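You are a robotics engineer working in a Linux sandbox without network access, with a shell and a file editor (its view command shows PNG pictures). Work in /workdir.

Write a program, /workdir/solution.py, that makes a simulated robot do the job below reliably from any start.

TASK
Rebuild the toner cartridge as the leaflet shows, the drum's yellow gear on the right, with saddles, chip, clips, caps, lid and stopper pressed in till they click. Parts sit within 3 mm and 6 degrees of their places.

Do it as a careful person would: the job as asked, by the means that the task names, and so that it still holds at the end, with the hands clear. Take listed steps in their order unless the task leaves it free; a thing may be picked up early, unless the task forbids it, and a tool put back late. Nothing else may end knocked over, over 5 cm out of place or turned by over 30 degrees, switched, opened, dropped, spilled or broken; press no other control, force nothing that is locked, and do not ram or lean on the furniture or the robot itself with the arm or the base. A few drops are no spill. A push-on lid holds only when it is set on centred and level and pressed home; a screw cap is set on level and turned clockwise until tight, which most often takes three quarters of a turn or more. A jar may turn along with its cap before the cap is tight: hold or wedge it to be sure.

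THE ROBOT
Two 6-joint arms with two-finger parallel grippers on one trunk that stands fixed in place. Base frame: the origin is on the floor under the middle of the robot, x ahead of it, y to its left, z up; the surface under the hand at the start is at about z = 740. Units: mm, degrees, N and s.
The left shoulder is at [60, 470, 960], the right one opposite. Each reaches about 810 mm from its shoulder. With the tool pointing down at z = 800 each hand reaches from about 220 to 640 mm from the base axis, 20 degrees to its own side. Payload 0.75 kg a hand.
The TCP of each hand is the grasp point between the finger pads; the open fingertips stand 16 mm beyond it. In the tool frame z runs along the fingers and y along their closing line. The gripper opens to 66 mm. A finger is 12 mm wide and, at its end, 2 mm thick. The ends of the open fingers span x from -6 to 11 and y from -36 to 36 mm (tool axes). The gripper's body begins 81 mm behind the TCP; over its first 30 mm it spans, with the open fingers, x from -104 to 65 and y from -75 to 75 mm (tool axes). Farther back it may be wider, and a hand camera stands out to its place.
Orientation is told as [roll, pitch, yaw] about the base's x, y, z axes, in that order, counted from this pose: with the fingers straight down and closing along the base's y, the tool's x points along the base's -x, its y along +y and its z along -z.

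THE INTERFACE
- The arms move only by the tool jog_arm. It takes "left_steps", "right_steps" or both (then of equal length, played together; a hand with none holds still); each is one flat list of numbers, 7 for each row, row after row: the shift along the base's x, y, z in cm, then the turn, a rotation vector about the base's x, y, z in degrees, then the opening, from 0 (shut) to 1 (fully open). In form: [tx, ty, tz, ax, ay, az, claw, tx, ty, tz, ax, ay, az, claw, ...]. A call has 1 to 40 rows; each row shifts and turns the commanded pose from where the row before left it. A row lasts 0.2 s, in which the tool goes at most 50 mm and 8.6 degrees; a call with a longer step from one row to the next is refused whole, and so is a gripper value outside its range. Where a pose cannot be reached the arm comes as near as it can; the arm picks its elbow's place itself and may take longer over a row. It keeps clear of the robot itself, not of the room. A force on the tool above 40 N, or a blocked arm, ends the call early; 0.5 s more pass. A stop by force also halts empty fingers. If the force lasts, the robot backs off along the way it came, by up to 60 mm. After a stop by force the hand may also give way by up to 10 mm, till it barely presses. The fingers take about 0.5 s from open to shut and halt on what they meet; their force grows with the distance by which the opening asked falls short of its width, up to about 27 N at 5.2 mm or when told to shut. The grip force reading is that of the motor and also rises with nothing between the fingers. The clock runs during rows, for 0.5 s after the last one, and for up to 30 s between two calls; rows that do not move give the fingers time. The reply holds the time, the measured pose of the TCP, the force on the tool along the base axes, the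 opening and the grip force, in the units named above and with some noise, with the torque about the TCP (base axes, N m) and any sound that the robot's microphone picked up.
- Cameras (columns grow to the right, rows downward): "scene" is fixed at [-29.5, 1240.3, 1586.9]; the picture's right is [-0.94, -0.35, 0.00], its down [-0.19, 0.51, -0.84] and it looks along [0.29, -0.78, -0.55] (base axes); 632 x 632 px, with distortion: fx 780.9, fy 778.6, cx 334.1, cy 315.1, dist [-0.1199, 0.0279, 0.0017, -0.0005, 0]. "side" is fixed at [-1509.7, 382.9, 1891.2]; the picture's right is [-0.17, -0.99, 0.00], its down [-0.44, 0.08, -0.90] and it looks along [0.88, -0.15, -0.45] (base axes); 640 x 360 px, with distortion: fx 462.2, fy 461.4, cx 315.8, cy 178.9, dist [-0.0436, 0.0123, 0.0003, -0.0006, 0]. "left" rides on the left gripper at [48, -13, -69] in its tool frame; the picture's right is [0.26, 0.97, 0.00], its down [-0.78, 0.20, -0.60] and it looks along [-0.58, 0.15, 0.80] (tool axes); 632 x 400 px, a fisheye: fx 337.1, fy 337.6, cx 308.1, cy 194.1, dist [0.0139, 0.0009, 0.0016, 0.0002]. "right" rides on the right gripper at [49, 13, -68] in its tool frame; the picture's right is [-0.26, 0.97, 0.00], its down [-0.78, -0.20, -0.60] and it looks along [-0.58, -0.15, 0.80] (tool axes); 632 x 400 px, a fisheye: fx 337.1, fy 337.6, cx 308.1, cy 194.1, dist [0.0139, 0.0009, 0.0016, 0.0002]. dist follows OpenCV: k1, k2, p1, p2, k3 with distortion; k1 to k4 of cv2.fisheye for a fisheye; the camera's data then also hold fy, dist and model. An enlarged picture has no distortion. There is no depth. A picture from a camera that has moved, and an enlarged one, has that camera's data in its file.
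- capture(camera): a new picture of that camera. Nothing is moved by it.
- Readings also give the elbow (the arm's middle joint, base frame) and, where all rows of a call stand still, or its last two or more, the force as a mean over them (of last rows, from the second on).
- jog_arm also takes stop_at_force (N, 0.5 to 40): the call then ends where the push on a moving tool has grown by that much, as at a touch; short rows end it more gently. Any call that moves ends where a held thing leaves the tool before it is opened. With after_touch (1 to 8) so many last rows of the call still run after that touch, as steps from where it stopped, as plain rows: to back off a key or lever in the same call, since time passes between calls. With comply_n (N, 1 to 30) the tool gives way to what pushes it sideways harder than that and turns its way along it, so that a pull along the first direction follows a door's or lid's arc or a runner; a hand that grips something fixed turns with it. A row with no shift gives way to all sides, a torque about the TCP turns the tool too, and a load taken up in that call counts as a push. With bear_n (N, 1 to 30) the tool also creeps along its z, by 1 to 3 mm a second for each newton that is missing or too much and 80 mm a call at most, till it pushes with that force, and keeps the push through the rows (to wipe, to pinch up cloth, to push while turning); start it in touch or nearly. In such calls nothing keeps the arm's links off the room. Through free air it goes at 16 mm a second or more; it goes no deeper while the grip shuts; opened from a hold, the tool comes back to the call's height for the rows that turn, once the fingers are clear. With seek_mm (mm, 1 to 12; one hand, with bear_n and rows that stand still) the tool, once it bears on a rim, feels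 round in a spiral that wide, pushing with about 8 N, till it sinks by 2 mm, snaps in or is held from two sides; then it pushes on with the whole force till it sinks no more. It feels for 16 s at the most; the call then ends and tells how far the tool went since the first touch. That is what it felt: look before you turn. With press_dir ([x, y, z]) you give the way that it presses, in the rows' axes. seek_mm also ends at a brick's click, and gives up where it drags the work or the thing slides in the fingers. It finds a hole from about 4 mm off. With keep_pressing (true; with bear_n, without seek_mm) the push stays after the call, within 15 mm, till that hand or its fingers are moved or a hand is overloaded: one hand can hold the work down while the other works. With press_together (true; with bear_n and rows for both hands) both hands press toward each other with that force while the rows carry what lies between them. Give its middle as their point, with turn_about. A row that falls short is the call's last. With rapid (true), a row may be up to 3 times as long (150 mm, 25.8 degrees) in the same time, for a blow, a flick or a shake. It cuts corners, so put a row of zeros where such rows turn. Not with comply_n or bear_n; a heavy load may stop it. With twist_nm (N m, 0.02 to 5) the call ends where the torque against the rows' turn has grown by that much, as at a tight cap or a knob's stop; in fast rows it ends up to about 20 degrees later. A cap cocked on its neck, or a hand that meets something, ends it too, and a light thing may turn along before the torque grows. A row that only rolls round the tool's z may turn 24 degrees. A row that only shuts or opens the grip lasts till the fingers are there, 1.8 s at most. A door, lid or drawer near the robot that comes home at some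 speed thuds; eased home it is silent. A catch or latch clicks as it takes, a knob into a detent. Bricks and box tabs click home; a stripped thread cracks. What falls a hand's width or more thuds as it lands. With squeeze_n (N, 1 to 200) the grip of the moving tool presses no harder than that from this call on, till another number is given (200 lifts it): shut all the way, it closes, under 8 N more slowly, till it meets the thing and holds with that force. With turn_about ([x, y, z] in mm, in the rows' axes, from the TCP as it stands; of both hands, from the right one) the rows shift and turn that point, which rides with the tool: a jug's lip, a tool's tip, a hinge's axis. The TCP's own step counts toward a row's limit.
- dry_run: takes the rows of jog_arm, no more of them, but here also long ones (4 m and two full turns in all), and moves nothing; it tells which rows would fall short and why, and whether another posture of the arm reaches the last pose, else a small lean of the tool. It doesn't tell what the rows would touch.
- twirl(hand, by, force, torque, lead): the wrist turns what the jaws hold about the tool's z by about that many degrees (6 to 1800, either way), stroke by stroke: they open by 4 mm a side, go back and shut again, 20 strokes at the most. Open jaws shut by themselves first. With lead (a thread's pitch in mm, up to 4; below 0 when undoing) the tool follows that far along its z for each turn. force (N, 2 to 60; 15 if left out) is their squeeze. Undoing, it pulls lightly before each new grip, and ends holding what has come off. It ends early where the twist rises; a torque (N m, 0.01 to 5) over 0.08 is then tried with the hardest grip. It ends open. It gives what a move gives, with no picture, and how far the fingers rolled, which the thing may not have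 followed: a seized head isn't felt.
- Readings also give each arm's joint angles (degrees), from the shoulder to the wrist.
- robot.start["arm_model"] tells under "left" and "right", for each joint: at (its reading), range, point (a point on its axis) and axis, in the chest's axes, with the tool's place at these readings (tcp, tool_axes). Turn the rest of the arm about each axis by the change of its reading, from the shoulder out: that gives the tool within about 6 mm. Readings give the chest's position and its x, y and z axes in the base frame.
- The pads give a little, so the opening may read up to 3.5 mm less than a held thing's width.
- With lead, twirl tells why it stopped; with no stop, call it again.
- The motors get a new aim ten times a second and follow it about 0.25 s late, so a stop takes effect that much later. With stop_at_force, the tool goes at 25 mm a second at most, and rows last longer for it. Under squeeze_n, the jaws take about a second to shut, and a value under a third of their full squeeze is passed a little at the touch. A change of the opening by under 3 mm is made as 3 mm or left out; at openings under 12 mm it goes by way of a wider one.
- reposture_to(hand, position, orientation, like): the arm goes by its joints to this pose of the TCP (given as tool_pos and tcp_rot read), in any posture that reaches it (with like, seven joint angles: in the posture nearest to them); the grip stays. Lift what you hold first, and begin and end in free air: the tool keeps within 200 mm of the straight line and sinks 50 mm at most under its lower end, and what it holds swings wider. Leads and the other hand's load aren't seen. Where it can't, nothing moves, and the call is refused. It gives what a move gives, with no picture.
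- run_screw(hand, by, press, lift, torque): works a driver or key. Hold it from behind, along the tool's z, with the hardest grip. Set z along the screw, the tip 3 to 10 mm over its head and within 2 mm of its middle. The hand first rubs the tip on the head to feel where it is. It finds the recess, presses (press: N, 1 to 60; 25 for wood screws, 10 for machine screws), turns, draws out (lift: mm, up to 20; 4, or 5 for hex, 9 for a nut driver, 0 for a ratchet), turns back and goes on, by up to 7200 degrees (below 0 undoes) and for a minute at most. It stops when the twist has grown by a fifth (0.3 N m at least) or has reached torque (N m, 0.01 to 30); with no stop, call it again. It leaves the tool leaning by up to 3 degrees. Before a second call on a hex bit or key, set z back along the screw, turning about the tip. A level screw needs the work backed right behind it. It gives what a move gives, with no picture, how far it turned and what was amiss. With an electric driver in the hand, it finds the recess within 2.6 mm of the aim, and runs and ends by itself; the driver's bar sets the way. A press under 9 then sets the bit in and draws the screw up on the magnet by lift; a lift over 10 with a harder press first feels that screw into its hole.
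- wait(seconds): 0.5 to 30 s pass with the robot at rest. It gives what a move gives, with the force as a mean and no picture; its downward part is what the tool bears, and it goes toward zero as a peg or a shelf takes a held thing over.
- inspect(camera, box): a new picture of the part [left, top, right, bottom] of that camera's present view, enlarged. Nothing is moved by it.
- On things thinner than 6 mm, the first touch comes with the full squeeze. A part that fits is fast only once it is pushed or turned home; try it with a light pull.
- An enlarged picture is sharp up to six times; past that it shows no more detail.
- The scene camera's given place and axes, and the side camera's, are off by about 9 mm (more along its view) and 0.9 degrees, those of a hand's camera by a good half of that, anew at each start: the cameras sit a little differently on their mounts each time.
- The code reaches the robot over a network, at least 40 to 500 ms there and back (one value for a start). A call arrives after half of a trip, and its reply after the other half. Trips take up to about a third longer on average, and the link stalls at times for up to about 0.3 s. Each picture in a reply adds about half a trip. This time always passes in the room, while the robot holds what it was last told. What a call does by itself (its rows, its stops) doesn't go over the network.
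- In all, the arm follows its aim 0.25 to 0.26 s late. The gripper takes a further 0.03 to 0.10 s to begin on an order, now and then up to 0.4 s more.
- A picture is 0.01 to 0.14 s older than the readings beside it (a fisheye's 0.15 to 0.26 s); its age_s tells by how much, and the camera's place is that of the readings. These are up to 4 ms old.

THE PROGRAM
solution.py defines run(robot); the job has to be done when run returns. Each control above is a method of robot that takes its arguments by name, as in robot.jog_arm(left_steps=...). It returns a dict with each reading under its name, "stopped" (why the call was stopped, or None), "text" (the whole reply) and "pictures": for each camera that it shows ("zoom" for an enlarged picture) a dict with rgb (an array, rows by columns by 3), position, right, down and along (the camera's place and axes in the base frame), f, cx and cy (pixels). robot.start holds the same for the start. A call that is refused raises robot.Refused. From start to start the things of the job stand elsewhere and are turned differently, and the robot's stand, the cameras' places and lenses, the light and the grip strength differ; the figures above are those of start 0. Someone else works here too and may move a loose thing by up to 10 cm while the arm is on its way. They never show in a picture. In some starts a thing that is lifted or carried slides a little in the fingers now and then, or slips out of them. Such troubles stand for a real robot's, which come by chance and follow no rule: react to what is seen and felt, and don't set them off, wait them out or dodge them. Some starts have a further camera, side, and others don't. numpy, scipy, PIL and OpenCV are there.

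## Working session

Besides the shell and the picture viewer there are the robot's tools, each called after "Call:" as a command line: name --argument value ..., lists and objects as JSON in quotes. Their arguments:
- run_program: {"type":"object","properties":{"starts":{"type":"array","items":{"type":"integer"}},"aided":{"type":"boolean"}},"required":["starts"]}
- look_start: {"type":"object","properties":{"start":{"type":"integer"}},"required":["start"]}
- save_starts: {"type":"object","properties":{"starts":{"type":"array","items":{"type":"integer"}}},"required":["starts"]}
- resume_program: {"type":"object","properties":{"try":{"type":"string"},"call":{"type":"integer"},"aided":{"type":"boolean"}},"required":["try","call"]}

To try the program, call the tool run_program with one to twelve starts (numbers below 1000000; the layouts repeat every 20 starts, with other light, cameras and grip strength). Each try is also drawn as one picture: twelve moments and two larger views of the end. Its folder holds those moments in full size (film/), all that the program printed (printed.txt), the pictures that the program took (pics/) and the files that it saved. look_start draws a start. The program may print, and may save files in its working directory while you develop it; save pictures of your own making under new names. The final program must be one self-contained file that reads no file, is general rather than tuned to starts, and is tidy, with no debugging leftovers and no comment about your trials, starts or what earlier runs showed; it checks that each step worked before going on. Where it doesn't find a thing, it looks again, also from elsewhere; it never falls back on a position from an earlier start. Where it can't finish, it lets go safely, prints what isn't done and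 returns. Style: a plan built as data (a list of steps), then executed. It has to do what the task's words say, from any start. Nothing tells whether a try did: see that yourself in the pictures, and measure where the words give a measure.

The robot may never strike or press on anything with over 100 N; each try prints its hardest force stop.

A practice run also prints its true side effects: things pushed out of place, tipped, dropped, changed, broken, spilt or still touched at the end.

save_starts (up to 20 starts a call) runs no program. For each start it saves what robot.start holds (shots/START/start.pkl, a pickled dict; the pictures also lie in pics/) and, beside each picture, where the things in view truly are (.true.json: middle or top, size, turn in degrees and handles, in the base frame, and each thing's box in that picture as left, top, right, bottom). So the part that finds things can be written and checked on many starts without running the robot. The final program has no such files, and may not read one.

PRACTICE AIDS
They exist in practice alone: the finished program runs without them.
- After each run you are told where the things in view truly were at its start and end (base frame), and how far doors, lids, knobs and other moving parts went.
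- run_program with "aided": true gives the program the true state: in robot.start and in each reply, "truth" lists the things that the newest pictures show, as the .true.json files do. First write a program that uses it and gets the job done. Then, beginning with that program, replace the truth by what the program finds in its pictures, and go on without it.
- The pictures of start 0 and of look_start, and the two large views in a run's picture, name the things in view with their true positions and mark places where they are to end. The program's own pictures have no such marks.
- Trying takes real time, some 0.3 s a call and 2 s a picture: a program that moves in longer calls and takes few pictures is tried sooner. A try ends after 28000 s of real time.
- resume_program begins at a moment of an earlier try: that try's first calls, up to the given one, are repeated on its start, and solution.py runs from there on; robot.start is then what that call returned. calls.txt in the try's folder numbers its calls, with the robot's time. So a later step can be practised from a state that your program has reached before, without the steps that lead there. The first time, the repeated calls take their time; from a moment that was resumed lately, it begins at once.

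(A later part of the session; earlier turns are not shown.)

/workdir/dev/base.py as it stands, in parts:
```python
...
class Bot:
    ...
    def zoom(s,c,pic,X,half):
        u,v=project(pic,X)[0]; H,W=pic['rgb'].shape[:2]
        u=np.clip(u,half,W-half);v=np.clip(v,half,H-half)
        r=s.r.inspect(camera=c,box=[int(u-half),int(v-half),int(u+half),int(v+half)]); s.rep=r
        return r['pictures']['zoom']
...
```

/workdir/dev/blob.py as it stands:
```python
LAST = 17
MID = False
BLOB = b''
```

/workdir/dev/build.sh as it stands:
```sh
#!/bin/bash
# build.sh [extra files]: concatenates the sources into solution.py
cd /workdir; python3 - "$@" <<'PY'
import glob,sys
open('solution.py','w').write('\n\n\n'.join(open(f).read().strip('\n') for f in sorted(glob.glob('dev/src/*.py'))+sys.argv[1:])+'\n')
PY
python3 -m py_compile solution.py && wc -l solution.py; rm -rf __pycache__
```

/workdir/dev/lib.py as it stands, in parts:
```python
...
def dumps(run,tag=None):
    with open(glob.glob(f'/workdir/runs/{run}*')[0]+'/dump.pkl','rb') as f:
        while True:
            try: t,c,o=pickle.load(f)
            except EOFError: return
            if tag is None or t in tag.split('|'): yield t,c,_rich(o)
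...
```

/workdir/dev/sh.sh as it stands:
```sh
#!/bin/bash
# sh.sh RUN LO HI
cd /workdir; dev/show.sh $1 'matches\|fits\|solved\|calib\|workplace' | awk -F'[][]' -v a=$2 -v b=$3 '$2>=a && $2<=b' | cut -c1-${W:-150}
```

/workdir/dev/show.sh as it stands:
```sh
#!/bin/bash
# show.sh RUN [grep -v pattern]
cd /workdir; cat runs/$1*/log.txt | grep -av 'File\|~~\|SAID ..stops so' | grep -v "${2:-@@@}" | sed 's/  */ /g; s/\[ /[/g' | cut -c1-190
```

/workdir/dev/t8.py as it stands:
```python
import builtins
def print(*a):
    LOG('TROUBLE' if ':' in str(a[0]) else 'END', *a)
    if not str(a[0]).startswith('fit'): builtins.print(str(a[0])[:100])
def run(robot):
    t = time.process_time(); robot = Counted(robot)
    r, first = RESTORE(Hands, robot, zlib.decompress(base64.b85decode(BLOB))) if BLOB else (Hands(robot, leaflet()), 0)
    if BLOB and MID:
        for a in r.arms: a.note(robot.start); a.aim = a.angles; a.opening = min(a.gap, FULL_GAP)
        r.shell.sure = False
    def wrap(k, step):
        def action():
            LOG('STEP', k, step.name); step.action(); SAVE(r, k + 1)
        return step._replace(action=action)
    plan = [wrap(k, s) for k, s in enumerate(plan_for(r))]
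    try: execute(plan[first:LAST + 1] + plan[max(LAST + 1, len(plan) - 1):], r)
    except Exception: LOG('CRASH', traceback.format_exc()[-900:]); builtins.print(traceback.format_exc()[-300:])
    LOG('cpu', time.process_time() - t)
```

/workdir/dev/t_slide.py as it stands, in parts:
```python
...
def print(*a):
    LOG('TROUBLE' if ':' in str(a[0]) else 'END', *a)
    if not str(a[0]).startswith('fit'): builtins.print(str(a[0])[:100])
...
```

```bash
cd /workdir; W=170 dev/sh.sh 059_start162 340 530 | grep -v '\] *fits\|background' | head -130
```

```text
[340] down (0, 0) [0.21 -0.45 7.16 0.21 -0.45 7.16]
[341] press 4 [0.19 -0.42 -1.42] [-2.2 -2.8 4.7] 18.8
[342] press 8 [-0. -0.32 -3.02] [0.2 1.7 9.2] 18.8
[343] SAID ['heard: snap']
[343] press 12 [-0.46 -1.72 -7.31] [-3. -3.8 12.5] 18.8
[343] pressed True [1.92 -0.93 -0.16 1.92 -0.93 -0.16]
[350] find shell 0.69 [1.06 1.25 -0.08 -0.15 -0.2 0.5 ]
[350] STATE 3
[350] STEP 3 fit the white saddle
[350] plan white saddle 4.47 R(269,-57,up0)45°w14=1.7 R(378,28,up2)45°w14=2.7
[355] last look white saddle 0.99 [-1.03 -0.4 0.24 -0.04 -0.02 0.63]
[355] take white saddle right 26 [-0.95 -0.17 0.25 -0.04 -0.02 0.63]
[357] approach 2 0.84
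[359] close in 0.05 [-0.73 -0.05 0.73]
[360] gripped 13.1 14 [-0.84 0.64 0.21 0.11 0.36 -0.3 ]
[362] in hand white saddle 0.89 [-0.33 0.27 0.09 -2.24 0.47 0.53] 13.1 True
[367] shell [-0.44 -0.55 0.61 0.01 0.03 -0.06]
[367] in hand white saddle 0.97 [-0.08 -0.02 0.15 -0.37 0.26 -0.06] 13.1 True
[367] joint 0.77 0.95 [-0.36 -0.69 0.53 -0.08 -0.01 -0.06]
[370] observer True [0.38]
[373] shell [-0.28 -0.3 -0.43 -0.07 -0.02 -0.07] [-1.14 -0.47 -0.72 0.07 0.08 -0.11]
[373] in hand white saddle 0.92 [-0.04 -0. 0.02 -0.1 -0.19 0.12] 13.1 True
[373] joint 0.75 0.88 [-0.04 -0.31 -0.51 -0.06 -0. 0.02]
[375] approach 2 0.65
[376] down (0, 0) [0.41 -0.2 2.27 0.41 -0.2 2.27]
[377] press 4 [0.1 0.2 -0.5] [-4.6 -4.6 8.8] 13.1
[378] press 8 [0.57 0.53 -0.5 ] [-2.9 -5. 10. ] 13.1
[379] SAID ['heard: snap']
[379] press 12 [0.63 0.74 -1.45] [-2.7 -4.2 15.1] 13.1
[379] pressed True [-0.34 0.48 0.83 -0.34 0.48 0.83]
[386] find shell 0.7 [-0.64 0.4 0.2 -0.08 -0.11 0.04]
[386] STATE 4
[386] STEP 4 fit the blue saddle
[386] plan blue saddle 3.06 R(276,-210,up2)38°w14=0.7 R(378,-187,up2)38°w14=2.4
[391] last look blue saddle 1.38 [0.08 0.06 -0.68 -0.04 0.04 0. ]
[391] take blue saddle right 26 [0.1 0.07 -0.7 -0.04 0.04 0. ]
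[392] approach 1 0.26
[394] close in -0.98 [0.66 -0.84 -1.14]
[395] gripped 13.1 14 [-0.33 -1.91 -1.6 0. -0.07 0. ]
[397] in hand blue saddle 0.81 [0.65 -0.04 -0.14 0.24 6.35 0.53] 13.1 True
[400] shell [0.74 0.67 -0.38 -0.08 -0.05 0.05]
[400] in hand blue saddle 0.8 [0.13 0.02 -0.22 -0.05 0.1 0.05] 13.1 True
[400] joint 0.71 0.77 [0.56 0.68 -0.2 -0.17 -0.1 0.04]
[401] observer False 
[403] shell [-0.44 -1.04 0.08 -0.13 0.01 -0.02]
[403] in hand blue saddle 0.95 [0.54 -0.01 0.48 0.44 -5.93 -0.51] 13.1 True
[403] joint 0.71 0.91 [-0.35 -0.96 0.11 -0.17 0.05 -0.09]
[404] approach 1 0.37
[405] down (0, 0) [-0.12 -0.07 3.41 -0.12 -0.07 3.41]
[406] press 4 [0.87 0.7 -3.02] [-2.8 -4.1 5.3] 13.1
[407] press 8 [1.21 0.95 -3.33] [-2.4 -3.6 14.3] 13.1
[408] press 12 [1.31 1.05 -3.43] [-5.1 -6.7 18.3] 13.1
[409] SAID ['heard: snap']
[409] press 16 [1.21 1.18 -3.73] [-2.2 -1.2 23.9] 13.1
[409] pressed True [-1.33 1.17 -0.32 -1.33 1.17 -0.32]
[410] SAID ['heard: pop']
[412] shell [0.17 1.36 -0.34 0.07 -0.03 0.35]
[412] in hand blue saddle 0.93 [0.01 0.01 0.08 -0.26 0.6 0.03] 13.1 True
[412] joint 0.71 0.89 [0.41 1.4 -0.3 0.14 -0.08 0.26]
[412] rests [-0.24 0.39 0.45 -0.24 0.39 0.45]
[418] find shell 0.68 [-0.38 -0.64 -0.05 -0.15 -0.13 -0.47]
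[424] approach 3 0.52
[426] press 4 [-0.4 -0.09 -0.3 ] [-2.6 -1.2 9.8] 0.0
[427] press 8 [-2.33 -0.2 -1.03] [-2.9 -1.2 14.3] 0.0
[428] press 12 [-2.17 0.86 -0.87] [-2. 0.9 18.5] 0.0
[429] press 16 [-2.09 0.81 -0.92] [-3. -0.8 22. ] 0.0
[430] press 20 [-2.5 1.11 -0.82] [-2.1 0.4 25.1] 0.0
[431] press 24 [-2.24 1.93 -1.08] [1.1 2.9 30.2] 0.0
[432] press 28 [-2.36 1.51 -1. ] [-1. -0.5 34.5] 0.0
[432] pushed home blue saddle False [2.67 0.64 0.54]
[439] approach 4 0.49
[441] press 4 [0. -0.1 -0. ] [-1.5 -4.4 7.3] 0.0
[442] press 8 [0.12 -0.26 -0.24] [-2.2 -5.9 12.8] 0.0
[443] press 12 [0.24 -0.23 -0.32] [2.8 4.3 17.7] 0.0
[444] press 16 [0.34 -0.26 -0.35] [-0.6 -0.1 21.3] 0.0
[445] press 20 [0.24 -0.26 -0.35] [-2.3 -5.1 24.5] 0.0
[446] press 24 [0.24 -0.32 -0.32] [0.4 0.1 29.1] 0.0
[446] pushed home chip False [0.24 -1.84 0.5 ]
[456] approach 4 0.5
[458] press 4 [-0.76 0.83 -1.99] [-0.4 0.9 5.2] 0.0
[459] press 8 [-0.74 0.83 -1.99] [-2.1 2.5 11.2] 0.0
[460] press 12 [-0.74 0.83 -2.09] [0.5 -0.1 15.5] 0.0
[461] press 16 [-0.74 0.83 -2.09] [-2.4 3.3 19.2] 0.0
[462] press 20 [-0.74 0.84 -2.19] [-0.9 1.6 22.7] 0.0
[463] press 24 [-0.74 0.84 -2.19] [0.9 -0.5 26.8] 0.0
[464] press 28 [-0.64 0.74 -2.29] [5.1 -6.2 30. ] 0.0
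[464] pushed home white saddle False [0.51 0.47 0.91]
[465] TROUBLE fit the blue saddle: the blue saddle does not click home
[468] STEP 4 fit the blue saddle
[471] find shell 0.71 [0.74 0.35 0.64 -0.18 0.14 0.25]
[523] TROUBLE fit the blue saddle: the blue saddle is nowhere to be seen
[525] STEP 4 fit the blue saddle
[528] find shell 0.71 [0.8 0.58 0.52 0.14 -0.16 0.08]
```

```bash
cd /workdir; grep -n "pushed home" -B3 dev/src/80_hands.py | head; python3 - <<'PY'
import glob,re
from PIL import Image
import numpy as np
fs=sorted(glob.glob('/workdir/runs/059_start162/pics/*zoom.png'),key=lambda f:int(f.split('/')[-1].split('_')[0]))
print([f.split('/')[-1][:3] for f in fs][-120:])
PY
cat dev/vd.py; export OMP_NUM_THREADS=1; python3 - <<'PY'
exec(open('/workdir/dev/lib.py').read())
print([(t,c) for t,c,o in dumps('059_start162') if 395<c<480])
PY
```

```text
301-                lead = arm.aim - arm.angles
302-                arm.advance(-Z * 9)
303-                self.press(arm, part, lead)
304:                LOG('  pushed home', part.name, self.latched(), (inv(tool(hold, 0)) @ arm.tool)[:3, 3])
['007', '008', '036', '038', '042', '046', '052', '056', '060', '064', '072', '076', '080', '083', '087', '091', '096', '102', '152', '154', '156', '160', '162', '164', '166', '168', '171', '173', '175', '177', '179', '181', '184', '187', '192', '200', '203', '211', '216', '219', '227', '232', '236', '248', '254', '255', '258', '259', '270', '276', '281', '291', '297', '299', '308', '313', '316', '326', '341', '344', '351', '356', '364', '367', '372', '377', '378', '383', '384', '385', '400', '406', '413', '417', '418', '423', '424', '425', '438', '443', '449', '452', '453', '455', '456', '464', '465', '471', '474', '488', '506', '526', '585', '628', '672', '720', '765', '812',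 '856', '907', '955', '999']
exec(open('/workdir/dev/lib.py').read())
run,tags,lo,hi=sys.argv[1],sys.argv[2],int(sys.argv[3]),int(sys.argv[4])
ims=[]
for t,c,o in dumps(run,tags):
    if lo<=c<=hi:
        for it in (o if isinstance(o[0],list) else [o]):
            n,shot,a,b=it[:4]
            ims.append(draw(shot,[(max((x.solid for x in shot.screens),key=lambda S:len(S.pieces)) if n=='shell' else KINDS[n].solid,b)] if len(sys.argv)<6 else [],text='%d %s %s'%(c,t,n)))
sheet(ims[:16])
[('hand', 397), ('shell', 400), ('hand', 400), ('shell', 403), ('hand', 403), ('shell', 412), ('hand', 412)]
```

```bash
cd /workdir; python3 - <<'PY'
import glob
from PIL import Image, ImageDraw
ids=['452','453','455','456','464','465','471','474','526']
W=Image.new('RGB',(1500,1500))
for k,i in enumerate(ids):
    im=Image.open(f'/workdir/runs/059_start162/pics/{i}_zoom.png').convert('RGB'); im.thumbnail((500,500)); im=im.point(lambda v:255*(v/255)**.7); ImageDraw.Draw(im).text((3,3),i,fill='magenta'); W.paste(im,(k%3*500,k//3*500))
W.resize((1200,1200)).save('dev/m.png')
PY
```

```text
(no output)
```

View /workdir/dev/m.png

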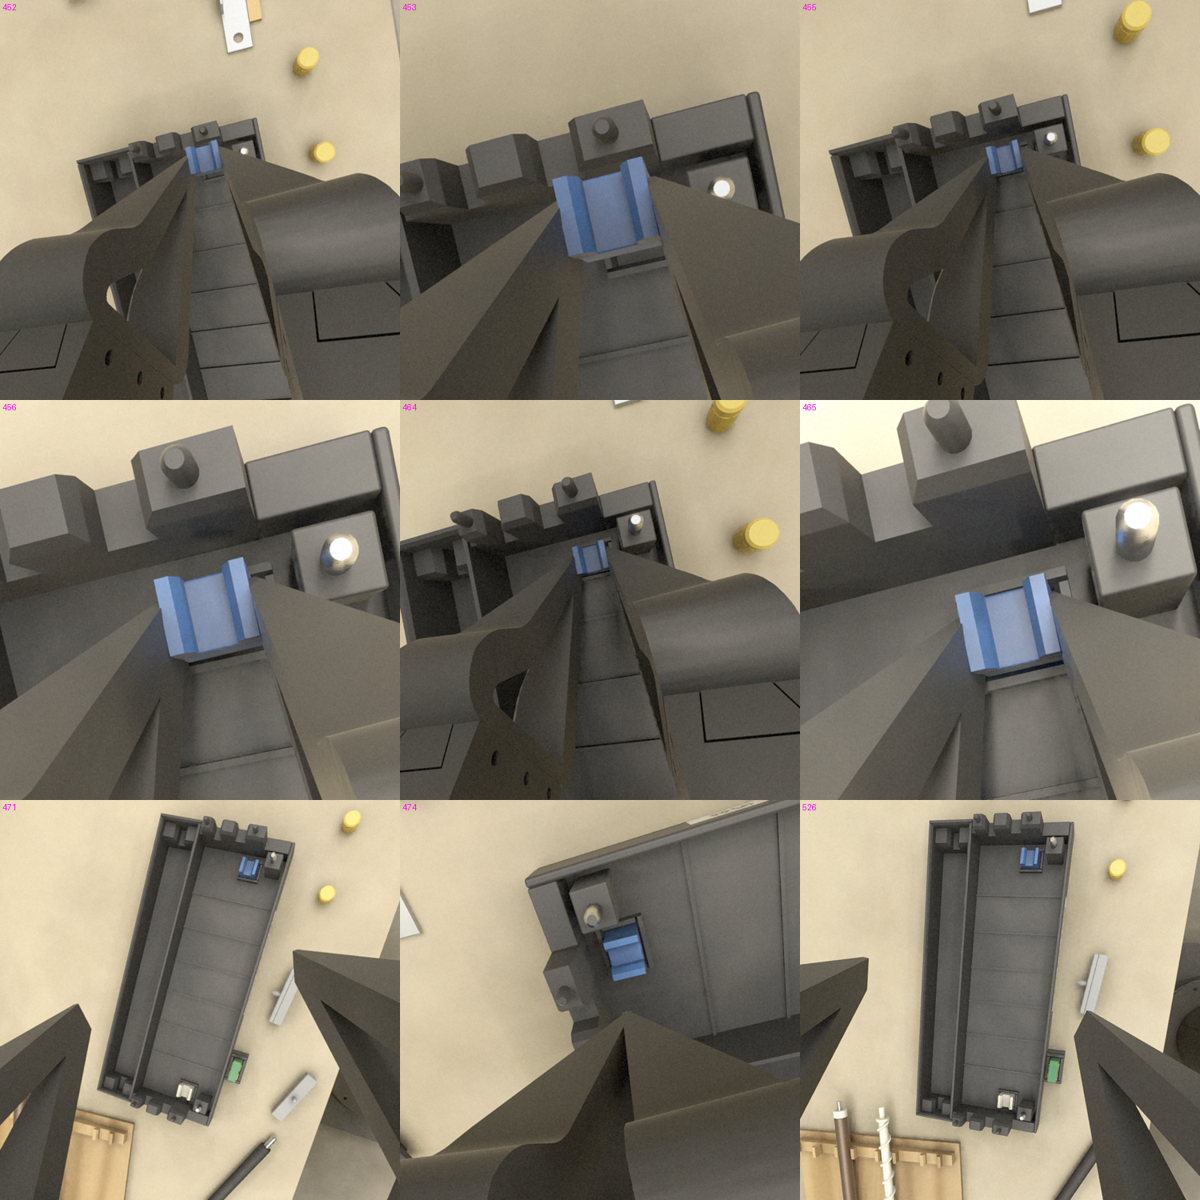

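```bash
pkill -f t_lay; cd /workdir; ls; ls dev dev/src; wc -l dev/src/*; cat dev/final.sh; cat dev/mk.sh
```

```text
dev
pics
runs
shots
solution.py
start0
dev:
a1.py
a2.py
a3.py
ba.pkl
ba.py
base.py
big.py
blob.py
build.sh
cal.py
devlog.py
ed.py
felt.py
ffing.py
ffing0.py
ffing2.py
fhand.py
final.py
final.sh
fing.pkl
fkin.py
fkin2.py
fkin3.py
fkin4.py
flong.py
frack.py
froll.py
fshell.py
fsmall.py
geo.py
ims0.pkl
ims1.pkl
joints.py
kin.py
kin_012_start16.pkl
kin_012_start3.pkl
kin_012_start5.pkl
l0.txt
l1.txt
lib.py
m.png
m1.png
m2.png
mem.txt
mk.sh
mont.py
mount.pkl
o0.txt
o1.txt
paints.pkl
paints.py
paints2.py
paints3.pkl
paints3.py
photo.py
pic.py
plansim.py
plot.py
presses.py
ps1.txt
ps2.txt
psall.sh
r0.txt
r1.txt
rank.py
rank2.py
sh.sh
sheet.py
shell.pkl
show.sh
small.pkl
smoke.py
src
src_v1
src_v10
src_v11
src_v12
src_v13
src_v2
src_v3
src_v4
src_v5
src_v6
src_v7
src_v8
src_v9
t1.py
t10.py
t11.py
t2.py
t3.py
t4.py
t5.py
t6.py
t7.py
t8.py
t9.py
t_a.py
t_ask.py
t_b.py
t_c.py
t_d2.py
t_d3.py
t_d4.py
t_dead.py
t_h.py
t_hand.py
t_hv.py
t_hv2.py
t_i.py
t_j.py
t_k.py
t_l.py
t_l2.py
t_lay.py
t_lean.py
t_m.py
t_n.py
t_o.py
t_p.py
t_q.py
t_r.py
t_s.py
t_s2.py
t_slide.py
t_tie.py
t_w.py
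tr.sh
true16.py
v1.py
vd.py
wire.py
zm.py

dev/src:
10_geometry.py
20_solid.py
30_parts.py
40_arm.py
50_vision.py
60_rig.py
70_senses.py
75_planner.py
80_hands.py
90_plan.py
    66 dev/src/10_geometry.py
   149 dev/src/20_solid.py
   161 dev/src/30_parts.py
   206 dev/src/40_arm.py
   338 dev/src/50_vision.py
   160 dev/src/60_rig.py
   345 dev/src/70_senses.py
   194 dev/src/75_planner.py
   459 dev/src/80_hands.py
    59 dev/src/90_plan.py
  2137 total
#!/bin/bash
# final.sh [target]: the sources without logging
cd /workdir; python3 - "${1:-solution.py}" <<'PY'
import glob,sys,re
text='\n\n\n'.join(open(f).read().strip('\n') for f in sorted(glob.glob('dev/src/*.py')))+'\n'
text=re.sub(r'(?m)^ *(LOG|DUMP)\(.*\n','',text)
assert 'LOG' not in text and 'DUMP' not in text
compile(text,'x','exec')
open(sys.argv[1],'w').write(text)
print(text.count('\n'),'lines; longest',max(map(len,text.split('\n'))))
PY
#!/bin/bash
# mk.sh LAST [run step]: dev build that ends after step LAST, resumed from the state saved in that run before that step
cd /workdir; python3 - "$@" <<'PY'
import sys,glob,zlib,base64,re
a=sys.argv[1:]; blob=b''
if len(a)>1:
    d=glob.glob('runs/%s*'%a[1])[0]; c=int(re.search(r'\[(\d+)\] STATE %s\n'%a[2],open(d+'/log.txt').read()).group(1)); print('resume',d,'call',c)
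    blob=base64.b85encode(zlib.compress(open(d+'/state%04d.pkl'%c,'rb').read()))
open('dev/blob.py','w').write('LAST = %s\nMID = %s\nBLOB = %r\n'%(a[0],len(a)>3,blob))
PY
dev/build.sh dev/devlog.py dev/blob.py ${MAIN:-dev/t8.py}
```

```bash
cd /workdir; cat dev/src/80_hands.py dev/src/90_plan.py
```

```text
# ---------------------------------------------------------------- taking, leaving and fitting

TIP = np.array([[3, 0, 14.0]])
STANDING = (4, 4, 0.7, 0.2, 0.2, 1)
COMPASS = about(Z, 30)[:, :3, 0]
# Where beside its seat, as the pictures have it, a part is tried in turn.
TRIES = [(0, 0), (0, 0), (1, 0), (-1, 0), (0, 1), (0, -1)]


class Hands(Planner):
    """The rig, able to move things."""
    under_way = None

    def room(self, part, tool, width):
        """How wide the fingers may open round a part there."""
        around = self.obstacles([] if part is self.shell else [part])
        plays = (play for play, margin in ((12, 3), (9, 2.5), (7, 2), (5, 1))
                 if not touches(fingers(shift(Z * margin) @ tool, width + play), around, margin))
        return min(FULL_GAP, width + next(plays, 3.5))

    def has_room(self, arm, tool):
        """Whether the hand, as it holds a part, can be there at a pinch."""
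        bodies = [b._replace(margin=b.margin / 2 - 0.5) for b in arm.bodies(arm.solve(tool), arm.gap + 1)]
        return arm.strain(tool) < np.inf and not touches(bodies, self.obstacles([arm.held]))

    def move(self, arm, goal, pace=8.0):
        arm.follow(arm.line(arm.tool, goal, pace))

    def close_in(self, arm, goal, way):
        """Go on along the way to the goal; returns how far short of it the fingertips stay."""
        def short():
            return (apply(goal, TIP) - apply(arm.tool, TIP))[0] @ way

        arm.advance(way * short())
        for _ in range(2):
            if 1 < short() < 6:
                arm.advance(way * min(short(), 3))
        LOG('    close in', short(), (apply(arm.tool, TIP) - apply(goal, TIP))[0])
        return short()

    def doubt_around(self, part, within):
        """What lies so near a part will have to be looked at anew."""
        self.things()
        for other in self.parts:
            if other.pose is not None and touches([other.body], [part.body], within):
                other.sure = False

    def give_way(self, arm, part):
        """Something unforeseen has stopped the hand at a part: any neighbour may have been moved there."""
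        arm.relax()
        self.doubt_around(part, 100)
        raise Trouble('the hand met something at the %s' % part.name)

    def take(self, part, transfer):
        """Close the hand on a part, after a last look at it from just above."""
        arm, grasp, planned = transfer.arm, transfer.grasp, part.pose
        self.park(arm.twin)
        arm.opening, part.sure = self.room(part, planned @ grasp, transfer.width), False
        self.travel(arm, planned @ grasp @ shift(-Z * BACK))
        self.last_look(part, arm)
        goal = part.pose @ grasp
        LOG('  take', part.name, arm.hand, arm.opening, step_between(planned @ grasp, goal))
        arm.approach(goal @ shift(-Z * 20), goal[:3, 2], TIP, 0.9)
        if self.close_in(arm, goal, goal[:3, 2]) > 3:
            self.give_way(arm, part)
        self.close_on(arm, part, transfer.width)
        LOG('    gripped', arm.gap, transfer.width, step_between(goal, arm.tool))
        arm.held, arm.grasp = part, grasp @ shift((inv(goal) @ arm.tool)[:3, 3] * (1, 0, 1))

    def close_on(self, arm, part, width):
        arm.grip(0)
        if not max(width - 3.5, 0.5) < arm.gap < width + 2:
            self.release(arm, part, max(arm.gap, width))
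            raise Trouble('the fingers missed the %s' % part.name)

    def release(self, arm, part, width):
        self.things()
        arm.held = None
        arm.grip(self.room(part, arm.tool, width))
        self.move(arm, arm.tool @ shift(-Z * 15), 4)
        self.move(arm, arm.tool @ shift(Z * (15 - BACK)))

    def in_hand(self, arm, shots):
        """A model of the held part as the shots have it between the fingers, where it may have slid or turned."""
        def slid(pose, xs, zs, tilts):
            return [tool @ moved_about(inv(tool) @ pose, TIP[0], np.array([x, 0, z, 0, tilt, 0]))
                    for x, z, tilt in product(xs, zs, tilts)]

        part, tool = arm.held, arm.tool
        model = Model(part.solid, tool @ inv(arm.grasp), (2.5, 0.7, 1.5, 1.5, 4, 1.5), tool[:3, :3])
        if part.kind.long:
            pose, found = best_fit(model, slid(model.pose, [0], [0], (-2.5, 2.5)), shots, 3)
            if found < 0.7:
                pose, _ = best_fit(model, [pose, *slid(model.pose, [0], (-3, 0, 3), np.arange(-10, 11, 2.5))], shots, 3)
            pose, found = best_fit(model, [pose @ shift(X * x) for x in (-8, -4, 0, 4, 8)], shots, 3)
        else:
            pose, found = best_fit(model, [], shots, 3)
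            if found < 0.7:
                pose, found = best_fit(model, [pose, *slid(model.pose, (-4, 0, 4), (-5, 0, 3), range(-60, 61, 15))], shots, 3)
        pinched = touches(fingers(tool, arm.gap), [Body(part.solid, pose)], 3)
        LOG('    in hand', part.name, found, step_between(inv(tool) @ model.pose @ shift(part.solid.middle), inv(tool) @ pose @ shift(part.solid.middle)), arm.gap, pinched)
        DUMP('hand', [(part.name, shot, model.pose, pose) for shot in shots])
        return model._replace(pose=pose) if found > 0.35 and pinched else model

    def check_grasp(self, arm):
        self.things()
        part = arm.held
        shots = [self.shoot(arm, bounds(part.solid, part.pose, 8))] + (self.close_ups(arm, part) if part.kind.long else [])
        arm.grasp = inv(self.in_hand(arm, shots).pose) @ arm.tool

    def put_down(self, part, transfer):
        """Leave the held part on the table: as planned, or as it hangs if it is too far askew in the fingers."""
        arm, planned = transfer.arm, transfer.end @ transfer.grasp
        self.travel(arm, shift(Z * LIFT) @ planned)
        self.check_grasp(arm)
        goal = transfer.end @ arm.grasp
        part.sure = self.has_room(arm, goal)
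        if not part.sure:
            hanging = part.solid.bottom(transfer.end) - part.solid.bottom(planned @ inv(arm.grasp))
            goal = shift(Z * max(hanging, 1)) @ planned
        arm.approach(shift(Z * 9) @ goal, -Z, TIP, 3)
        if self.close_in(arm, shift(-Z) @ goal, -Z) > 6.5 and transfer.end is not transfer.start:
            self.give_way(arm, part)
        self.release(arm, part, transfer.width)
        part.pose = shift(*(part.middle - apply(transfer.end, part.solid.middle))[:2], 0) @ transfer.end

    def shell_near(self, shot):
        """The shell's pose in a shot that shows some of it, from about where it should be."""
        shell = Model(self.shell.solid, self.shell.pose, STANDING)
        turned = [spun(shell.pose, self.shell.middle, angle) for angle in (-1.5, 0, 1.5)]
        pose, found = best_fit(shell, slide(shell.solid, turned, shot, 10)[:2], [shot], 2.5)
        if found < 0.68:
            beside = shell.pose @ about(Z, 60) @ shift(X * 3) @ inv(about(Z, 60))
            pose, _ = best_fit(shell._replace(pose=pose), beside, [shot], 2.5)
        return pose

    def watch(self, part, eyes, model_of):
        """Look at a part at the shell from these arms, and fit the shell and a model of the part to their shots.
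        A second camera is tied to the first by the shell or, where the first shows too little of that, by the part.
        Sets the shell's pose as the first camera has it; returns the part's pose and the share of its edges found."""
        def tied(shell):
            for shot in sum(groups[1:], []):
                shot.camera = shell @ inv(seen[1]) @ eyes[1].tool @ eyes[1].mount
            model = model_of(sum(groups, []) if part.kind.long else [group[-1] for group in groups])
            return fit_all([Model(self.shell.solid, shell, STANDING), model], sum(groups, []), 2, loose=True)

        self.things()
        around = bounds(part.solid, part.pose, 14 if part.kind.long else 36)
        groups = [[self.shoot(eye, around), *self.close_ups(eye, part)] for eye in eyes]
        seen = [self.shell_near(group[0]) for group in groups]
        LOG('    shell', *[step_between(self.shell.pose, pose) for pose in seen])
        DUMP('shell', [('shell', group[0], self.shell.pose, pose) for group, pose in zip(groups, seen)])
        (pose, found), result = tied(seen[0])
        if len(eyes) > 1 and result[1] < 0.55:
            guesses = slide(part.solid, [part.pose], groups[1][0], 8, unit(part.middle - groups[1][0].eye))
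            shown, _ = best_fit(Model(part.solid, part.pose, (5, 5, 5, 1, 1, 1)), guesses, groups[1], 3)
            other = tied(shift(apply(part.pose - shown, part.solid.middle)) @ seen[0])
            LOG('    retied', found, result[1], other[0][1], other[1][1], step_between(pose, other[0][0]))
            if min(other[0][1], other[1][1]) > 0.58:
                (pose, found), result = other
        LOG('    joint', found, result[1], step_between(self.shell.pose, pose))
        if found < 0.4:
            raise Trouble('the shell is not where it was')
        self.shell.pose = pose
        return result

    def watch_held(self, arm, eyes):
        pose, found = self.watch(arm.held, eyes, partial(self.in_hand, arm))
        if found < 0.35:
            raise Trouble('the %s cannot be made out in the hand' % arm.held.name)
        arm.grasp = inv(pose) @ arm.tool

    def observer(self, arm, part):
        """Bring the other arm's camera to watch the part from another side, both ends of a long one.
        Returns a list of that arm, empty if it finds no such view."""
        self.things()
        across = np.eye(3) - part.kind.long * np.outer(part.pose[:3, 0], part.pose[:3, 0])
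        own = unit((part.middle - (arm.tool @ arm.mount)[:3, 3]) @ across)

        def alike(other, poses):
            return 2 * (unit((part.middle - (poses @ other.mount)[:, :3, 3]) @ across) @ own) ** 2

        if part.kind.long:
            ends = np.concatenate([grid_over(end, 18, 18) for end in apply(part.pose, part.ends)])
            other = self.face([arm.twin], ends, (260, 320), (15, 30, 45), [part, self.shell], alike, 1)
        else:
            skin = apply(part.pose, thinned(part.solid.skin, 24))
            other = self.face([arm.twin], skin, (170, 230, 290), (15, 30, 45, 58), [part], alike, 0.8)
        LOG('    observer', other is not None, other and self.share_seen(other, other.tool, 66, ends, [part, self.shell]) if part.kind.long else '', alike(other, other.tool[None]) if other else '')
        return [other] if other else []

    def insert(self, part, transfer):
        """Bring the held part to its seat, press it home if it is one that clicks, and let go."""
        arm, entry, drop = transfer.arm, part.entry, part.drop
        seat = shift(-Z * drop) @ inv(self.place) @ transfer.end
        sunk = (1.5, 1.5, min(entry - 2.5, 0.6 * entry)) if part.push else (np.inf, np.inf, (entry + drop) / 2)
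        self.shell.sure = False

        def above(height, aside=(0, 0)):
            return self.shell.pose @ shift(*aside, height) @ seat @ arm.grasp

        def miss():
            return apply(inv(self.shell.pose) @ arm.tool @ inv(arm.grasp), part.ends) - apply(seat, part.ends)

        def check_room():
            if not self.has_room(arm, above(1 if part.push else drop + 4)):
                raise Trouble('the %s sits askew in the fingers' % part.name)

        self.travel(arm, above(LIFT + drop))
        try:
            self.watch_held(arm, [arm])
        except Trouble:
            self.watch_held(arm, [arm] + self.observer(arm, part))
        check_room()
        self.move(arm, above(entry + 11), 6)
        eyes = [arm] + self.observer(arm, part)
        for aside in TRIES:
            self.watch_held(arm, eyes)
            check_room()
            arm.approach(above(entry + 3.5, aside), -Z, apply(inv(arm.grasp), part.ends), 0.8 if part.kind.long else 0.6)
            lead = arm.aim - arm.angles
            arm.advance(-Z * (miss()[:, 2].mean() - (entry - 3 if part.push else drop - 0.5)))
            LOG('  down', aside, miss().ravel())
            if part.push:
                self.press(arm, part, lead, lambda: miss()[:, 2].max() > 0.75 * entry)
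                LOG('  pressed', self.latched(part), miss().ravel())
            elif miss()[:, 2].mean() > drop + 1:
                arm.advance(-Z * min(miss()[:, 2].mean() - drop, 4))
            arm.relax()
            if part.push and self.latched(part):
                self.shell.pose = self.shell.pose @ shift(*miss().mean(0)[:2], 0)
                break
            self.watch_held(arm, eyes)
            LOG('  rests', miss().ravel())
            if (np.abs(miss()) < sunk).all():
                break
            self.move(arm, shift(Z * (entry + 11 - miss()[:, 2].min())) @ arm.tool, 4)
        else:
            raise Trouble('the %s does not go into its place' % part.name)
        self.release(arm, part, transfer.width)
        if not part.push and not self.seated(part, eyes) and not self.seated(part, self.onlookers(part)):
            raise Trouble('the %s has not sunk into its seat' % part.name)
        self.mark(part, True)

    def onlookers(self, part):
        """Bring both cameras to where they see a part in the shell from above; a list of the arms that got there."""
        self.withdraw()
        arm = self.find_shell()
        return [arm] + self.observer(arm, part)

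    def seated(self, part, eyes):
        """Whether a part that was only laid in has sunk into its seat at both ends."""
        seat, middle = part.seat, apply(part.seat, part.solid.middle)

        def lying(shots):
            model = Model(part.solid, self.shell.pose @ seat, (2, 2, 2, 3, 3, 3))
            raised = [self.shell.pose @ moved_about(seat, middle, np.r_[0, 0, (a + b) / 2, 0, np.degrees((a - b) / 250), 0])
                      for a, b in product((0, part.entry / 2, part.entry), repeat=2) if a or b]
            return model._replace(pose=best_fit(model, raised, shots, 3)[0])

        part.pose = self.shell.pose @ seat
        part.pose, found = self.watch(part, eyes, lying)
        miss = apply(inv(self.shell.pose) @ part.pose, part.ends) - apply(seat, part.ends)
        LOG('  seated', found, miss.ravel())
        part.sure = found > 0.5
        return part.sure and np.abs(miss[:, :2]).max() < 3 and miss[:, 2].max() < 3

    def mark(self, part, fitted):
        """A part that is fitted counts as a piece of the shell."""
        part.fitted = fitted
        self.shell.solid = Solid(SHAPES['shell'] + [p._replace(a=apply(other.seat, p.a), b=apply(other.seat, p.b))
                                                    for other in self.parts if other.fitted for p in other.solid.pieces], 1.5)

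    def press(self, arm, part, lead, blocked=lambda: False):
        """Push a part straight down, ever harder till it clicks, unless it is blocked above its guide."""
        contact = arm.tool
        for force in range(4, part.push + 1, 4):
            felt = np.linalg.norm(arm.reply[arm.hand + '_contact_force'])
            if self.latched(part) or felt > 31 or force > 8 and blocked():
                break
            self.things()
            level = shift(Z * (arm.tool - contact)[2, 3]) @ contact
            arm.command([arm.solve(level) + lead + arm.yielding(part.middle, -Z * force)] * 3)
            LOG('    press', force, (apply(arm.tool, TIP) - apply(contact, TIP))[0], np.array(arm.reply[arm.hand + '_contact_force']), arm.gap)

    def push_home(self, part):
        """Press on a part that stands in its place with the shut fingertips of the hand that reaches it best."""
        def tool(hold, height):
            return self.shell.pose @ part.seat @ part.button @ shift(Z * height) @ hold @ shift(-3, 0, -16)

        holds = [(arm, lean, yaw @ turn(np.r_[lean, 0]) @ DOWN) for arm in self.arms for yaw in about(Z, 90)
                 for lean in np.array([(0, 0), (10, 0), (-10, 0), (0, 10), (0, -10), (20, 0), (-20, 0)])]
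        for arm, _, hold in sorted(holds, key=lambda h: h[0].strain(tool(h[2], 0)) + np.abs(h[1]).sum() / 20):
            if (arm.strain(tool(hold, 0)) < np.inf and not cramped(arm, tool(hold, -25), 0)
                    and not touches(arm.bodies(arm.solve(tool(hold, 7)), 0), self.obstacles(), 1)):
                self.park(arm.twin)
                arm.opening, part.pose = 0, self.shell.pose @ part.seat
                self.travel(arm, tool(hold, LIFT))
                self.shell.pose = self.shell_near(self.shoot(arm, bounds(part.solid, part.pose, 36)))
                arm.approach(tool(hold, 10), -Z, TIP, 0.8)
                lead = arm.aim - arm.angles
                arm.advance(-Z * 9)
                self.press(arm, part, lead)
                LOG('  pushed home', part.name, self.latched(), (inv(tool(hold, 0)) @ arm.tool)[:3, 3])
                self.move(arm, tool(hold, LIFT), 6)
                return

    def secure(self, part):
        """Press this part and then its neighbours till all have clicked."""
        clicking = [other for other in self.parts if other.fitted and other.push]
        nearest = sorted(clicking, key=lambda other: np.linalg.norm(other.seat - part.seat))[:3]
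        for other in nearest:
            self.push_home(other)
            if self.latched():
                return
        self.mark(nearest[0], False)
        raise Trouble('the %s does not click home' % nearest[0].name)

    def convey(self, part, transfer):
        """Lift a thing and leave it in its seat or on the table."""
        self.under_way = part, transfer
        self.take(part, transfer)
        self.move(transfer.arm, shift(Z * LIFT) @ transfer.arm.tool, 6)
        self.check_grasp(transfer.arm)
        (self.insert if transfer.final else self.put_down)(part, transfer)
        self.under_way = None

    def drag(self, part, transfer):
        """Slide a thing over the table."""
        self.under_way = part, transfer
        self.take(part, transfer)
        self.move(transfer.arm, transfer.end @ transfer.grasp, 6)
        self.release(transfer.arm, part, transfer.width)
        self.under_way = None

    def rake(self, part, ways):
        """Push a part over the table with the shut fingertips, the first of these ways that is free; whether that was done."""
        around, others = self.obstacles([part]), self.things([part]) + self.background
        for way, length, lean, yaw, arm in product(ways, (70, 40), (20, 30, 40, 0, 55), TWICE, self.arms):
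            behind = part.middle - way * (20 + ((part.middle - apply(part.pose, part.solid.corners)) @ way).max())
            hold = turn(np.cross(Z, way) * lean) @ turn(Z * heading(way)) @ yaw @ DOWN @ shift(-3, 0, -16)
            start = shift(*behind[:2], TABLE + 2 + lean / 12) @ hold
            stroke = np.array([shift(way * far + Z * high) @ start
                               for far, high in ((0, LIFT), (0, 0), (length + 12, 0), (length, LIFT))])
            if (all(self.free(part, shift(way * far) @ part.pose, others, margin) for far, margin in ((length, 10), (20, 0)))
                    and arm.strain(stroke).max() < np.inf and self.clear(arm, list(arm.solve(stroke)), 1, around, 0)
                    and not touches(fingers(start, 0), [part.body], 2)):
                LOG('rake', part.name, way, length, lean, arm.hand)
                self.park(arm.twin)
                self.doubt_around(part, 15)
                arm.opening = 0
                self.travel(arm, stroke[3])
                self.move(arm, stroke[0])
                arm.approach(shift(Z * 12) @ start, -Z, TIP, 3)
                self.close_in(arm, start, -Z)
                arm.follow(arm.line(start, stroke[2], 4), trust=0)
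                LOG('  raked', step_between(stroke[2], arm.tool))
                self.move(arm, stroke[3])
                part.pose = shift(way * length) @ part.pose
                return True
        return False

    def budge(self, part, direct=False):
        """Carry a part on its way, or else push it into the open; whether either could be done."""
        if transfer := self.next_transfer(part, direct):
            self.convey(part, transfer)
            return True
        return self.rake(part, COMPASS[np.argsort(-clearance(part.middle + 55 * COMPASS, self.things([part])))])

    def slide_away(self, part):
        """Slide the shell away from a part; whether it had a free way."""
        shell, others = self.shell, self.things([self.shell])
        places = [shift(way * length) @ shell.pose for way in COMPASS for length in (45, 25)]
        places.sort(key=lambda place: -clearance(part.middle[None], [Body(FOOTPRINT, place)])[0])
        return any(not touches(others, self.track(place)[1:], 1) and self.free(shell, place, self.background, 15)
                   and self.bring_shell(place, shell.kind, self.drag) for place in places[:10])

    def forward(self, part, direct):
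        """Bring a part one move nearer to its seat. A long flat one that is hard to get at is first drawn toward the robot.
        From one that is hemmed in, its neighbours are moved away, the nearest first."""
        long_and_flat = part.kind.long and not part.kind.rolls
        if long_and_flat and Stand(self.arms, part.kind, part.pose, self.obstacles([part])).easiest() > 4:
            if self.rake(part, [-np.sign(part.pose[0, 1]) * part.pose[:3, 1]]):
                return
        if self.budge(part, direct):
            return
        near = [other for other in [self.shell, *self.parts]
                if other is not part and not other.fitted and touches([part.body], [other.body], 30)]
        for other in sorted(near, key=lambda other: clearance(part.middle[None], [other.body])[0]):
            if self.slide_away(part) if other is self.shell else self.budge(other):
                self.catch_up()
                if self.budge(part):
                    return
        part.pose, part.sure = None, False
        raise Trouble('no grasp takes the %s from where it lies to its place' % part.name)

    def bring_shell(self, place, kind, means):
        """Take the shell to a place by these means; whether a hand could."""
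        shell, around = self.shell, self.obstacles([self.shell])
        start, end = (Stand(self.arms, kind, pose, around + [Body(shell.solid, pose)]) for pose in (shell.pose, place))
        start.shun(shell.failed)
        _, chain = cheapest_chain(start, [], end, True)
        LOG('bring shell', _, shell.pose[:3, 3], place[:3, 3])
        if chain:
            means(shell, self.transfer_of(kind, chain)._replace(final=False))
            self.find_shell()
        return bool(chain)

    def position_shell(self):
        """Have the shell at its workplace, after clearing its way."""
        self.place = self.workplace()
        if self.place is not self.shell.pose:
            for part in self.parts * 2:
                if not part.fitted and touches([part.body], self.track(self.place), 10):
                    self.forward(part, direct=False)
                    self.catch_up()
            stopover = self.stopover(self.place)
            self.bring_shell(stopover, self.shell.kind, self.drag)
            if stopover is not self.place:
                self.bring_shell(self.place, HANGING_SHELL, self.convey)
            self.place = self.shell.pose

    def install(self, part):
        """Bring a part into its seat, by way of the table if it has to be taken anew, and see that all stays there."""
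        for _ in range(8):
            self.catch_up()
            missing = [other for other in self.parts[:self.parts.index(part) + 1] if not other.fitted]
            if not self.latched():
                self.secure(part)
            elif missing:
                self.position_shell()
                self.forward(missing[0], direct=True)
            else:
                return
        raise Trouble('the %s does not come to lie as it should' % part.name)

    def recover(self):
        """After trouble: put back what is still held, and draw the hands up from the table."""
        part, transfer = self.under_way or (None, None)
        if part and part.push and self.latched(part):
            self.mark(part, True)
        for arm in self.arms:
            arm.grip(arm.opening)
            standing = arm.held is self.shell and (arm.tool @ inv(arm.grasp))[2, 3] < TABLE + 5
            if arm.held and (arm.gap < 0.5 or part.fitted or standing):
                self.release(arm, part, transfer.width)
                part.pose = part.pose if part.fitted else self.settled(part.kind, part.pose)
            if apply(arm.tool, TIP)[0, 2] < TABLE + 110:
                self.move(arm, shift(Z * LIFT) @ arm.tool if arm.held else arm.tool @ shift(-Z * BACK), 6)
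        if part:
            if transfer.arm.held:
                self.put_down(part, transfer._replace(end=transfer.start))
                part.sure = False
            part.failed.append(transfer)
        self.under_way, self.shell.sure = None, False

    def withdraw(self):
        for arm in self.arms:
            self.park(arm)
# ---------------------------------------------------------------- the job

Step = namedtuple('Step', 'name action tries')


def leaflet():
    """The parts in the leaflet's order, each with its seat in the shell."""
    return [
        Part('chip', (-69.85, -69.05, 4), entry=9, push=24),
        Part('white saddle', (-108, -27.95, 4), entry=5, push=28),
        Part('blue saddle', (108, -27.95, 4), entry=5, push=28),
        Part('charge roller', (0, -27.95, 16.5), entry=8.5),
        Part('developer roller', (0, 4.15, 27), entry=20),
        Part('drum', (0, -16.9, 32), entry=20, drop=5),
        Part('auger', (0, 39.2, 16), entry=19, drop=11),
        Part('lid', (0, 38.7, 27), entry=5, push=36),
        Part('wiper', (0, -48.5, 29.8), entry=11.2),
        Part('stopper', (85, 38.7, 30), entry=6, push=32),
        Part('cap', (-127.5, -8.35, 40.2), entry=7, push=24, button=(0, 8, 12)),
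        Part('cap', (127.5, -8.35, 40.2), entry=7, push=24, button=(0, 8, 12)),
        Part('clip', (-112, -48.5, 31.8), entry=9, push=28),
        Part('clip', (112, -48.5, 31.8), entry=9, push=28),
        Part('cover', (0, -8.35, 45.8), entry=7.6),
    ]


def plan_for(hands):
    return [Step('calibrate the arms on the shell', hands.calibrate, 3),
            Step('look the table over', hands.survey, 3),
            *[Step('fit the ' + part.name, partial(hands.install, part), 12) for part in hands.parts],
            Step('draw the hands back', hands.withdraw, 3)]


def succeeds(step, hands):
    """Try a step till it works, recovering after each trouble."""
    for attempt in range(step.tries):
        try:
            if attempt:
                hands.recover()
            step.action()
            return True
        except (Trouble, hands.robot.Refused, np.linalg.LinAlgError) as trouble:
            print('%s: %s' % (step.name, trouble))
    return False


def execute(plan, hands):
    for k, step in enumerate(plan):
        if not succeeds(step, hands):
            succeeds(Step('let go', hands.recover, 3), hands)
            succeeds(plan[-1], hands)
            print('Not done: %s.' % ', '.join(rest.name for rest in plan[k:]))
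            return
    print('The cartridge is rebuilt.')


def run(robot):
    hands = Hands(robot, leaflet())
    execute(plan_for(hands), hands)
```

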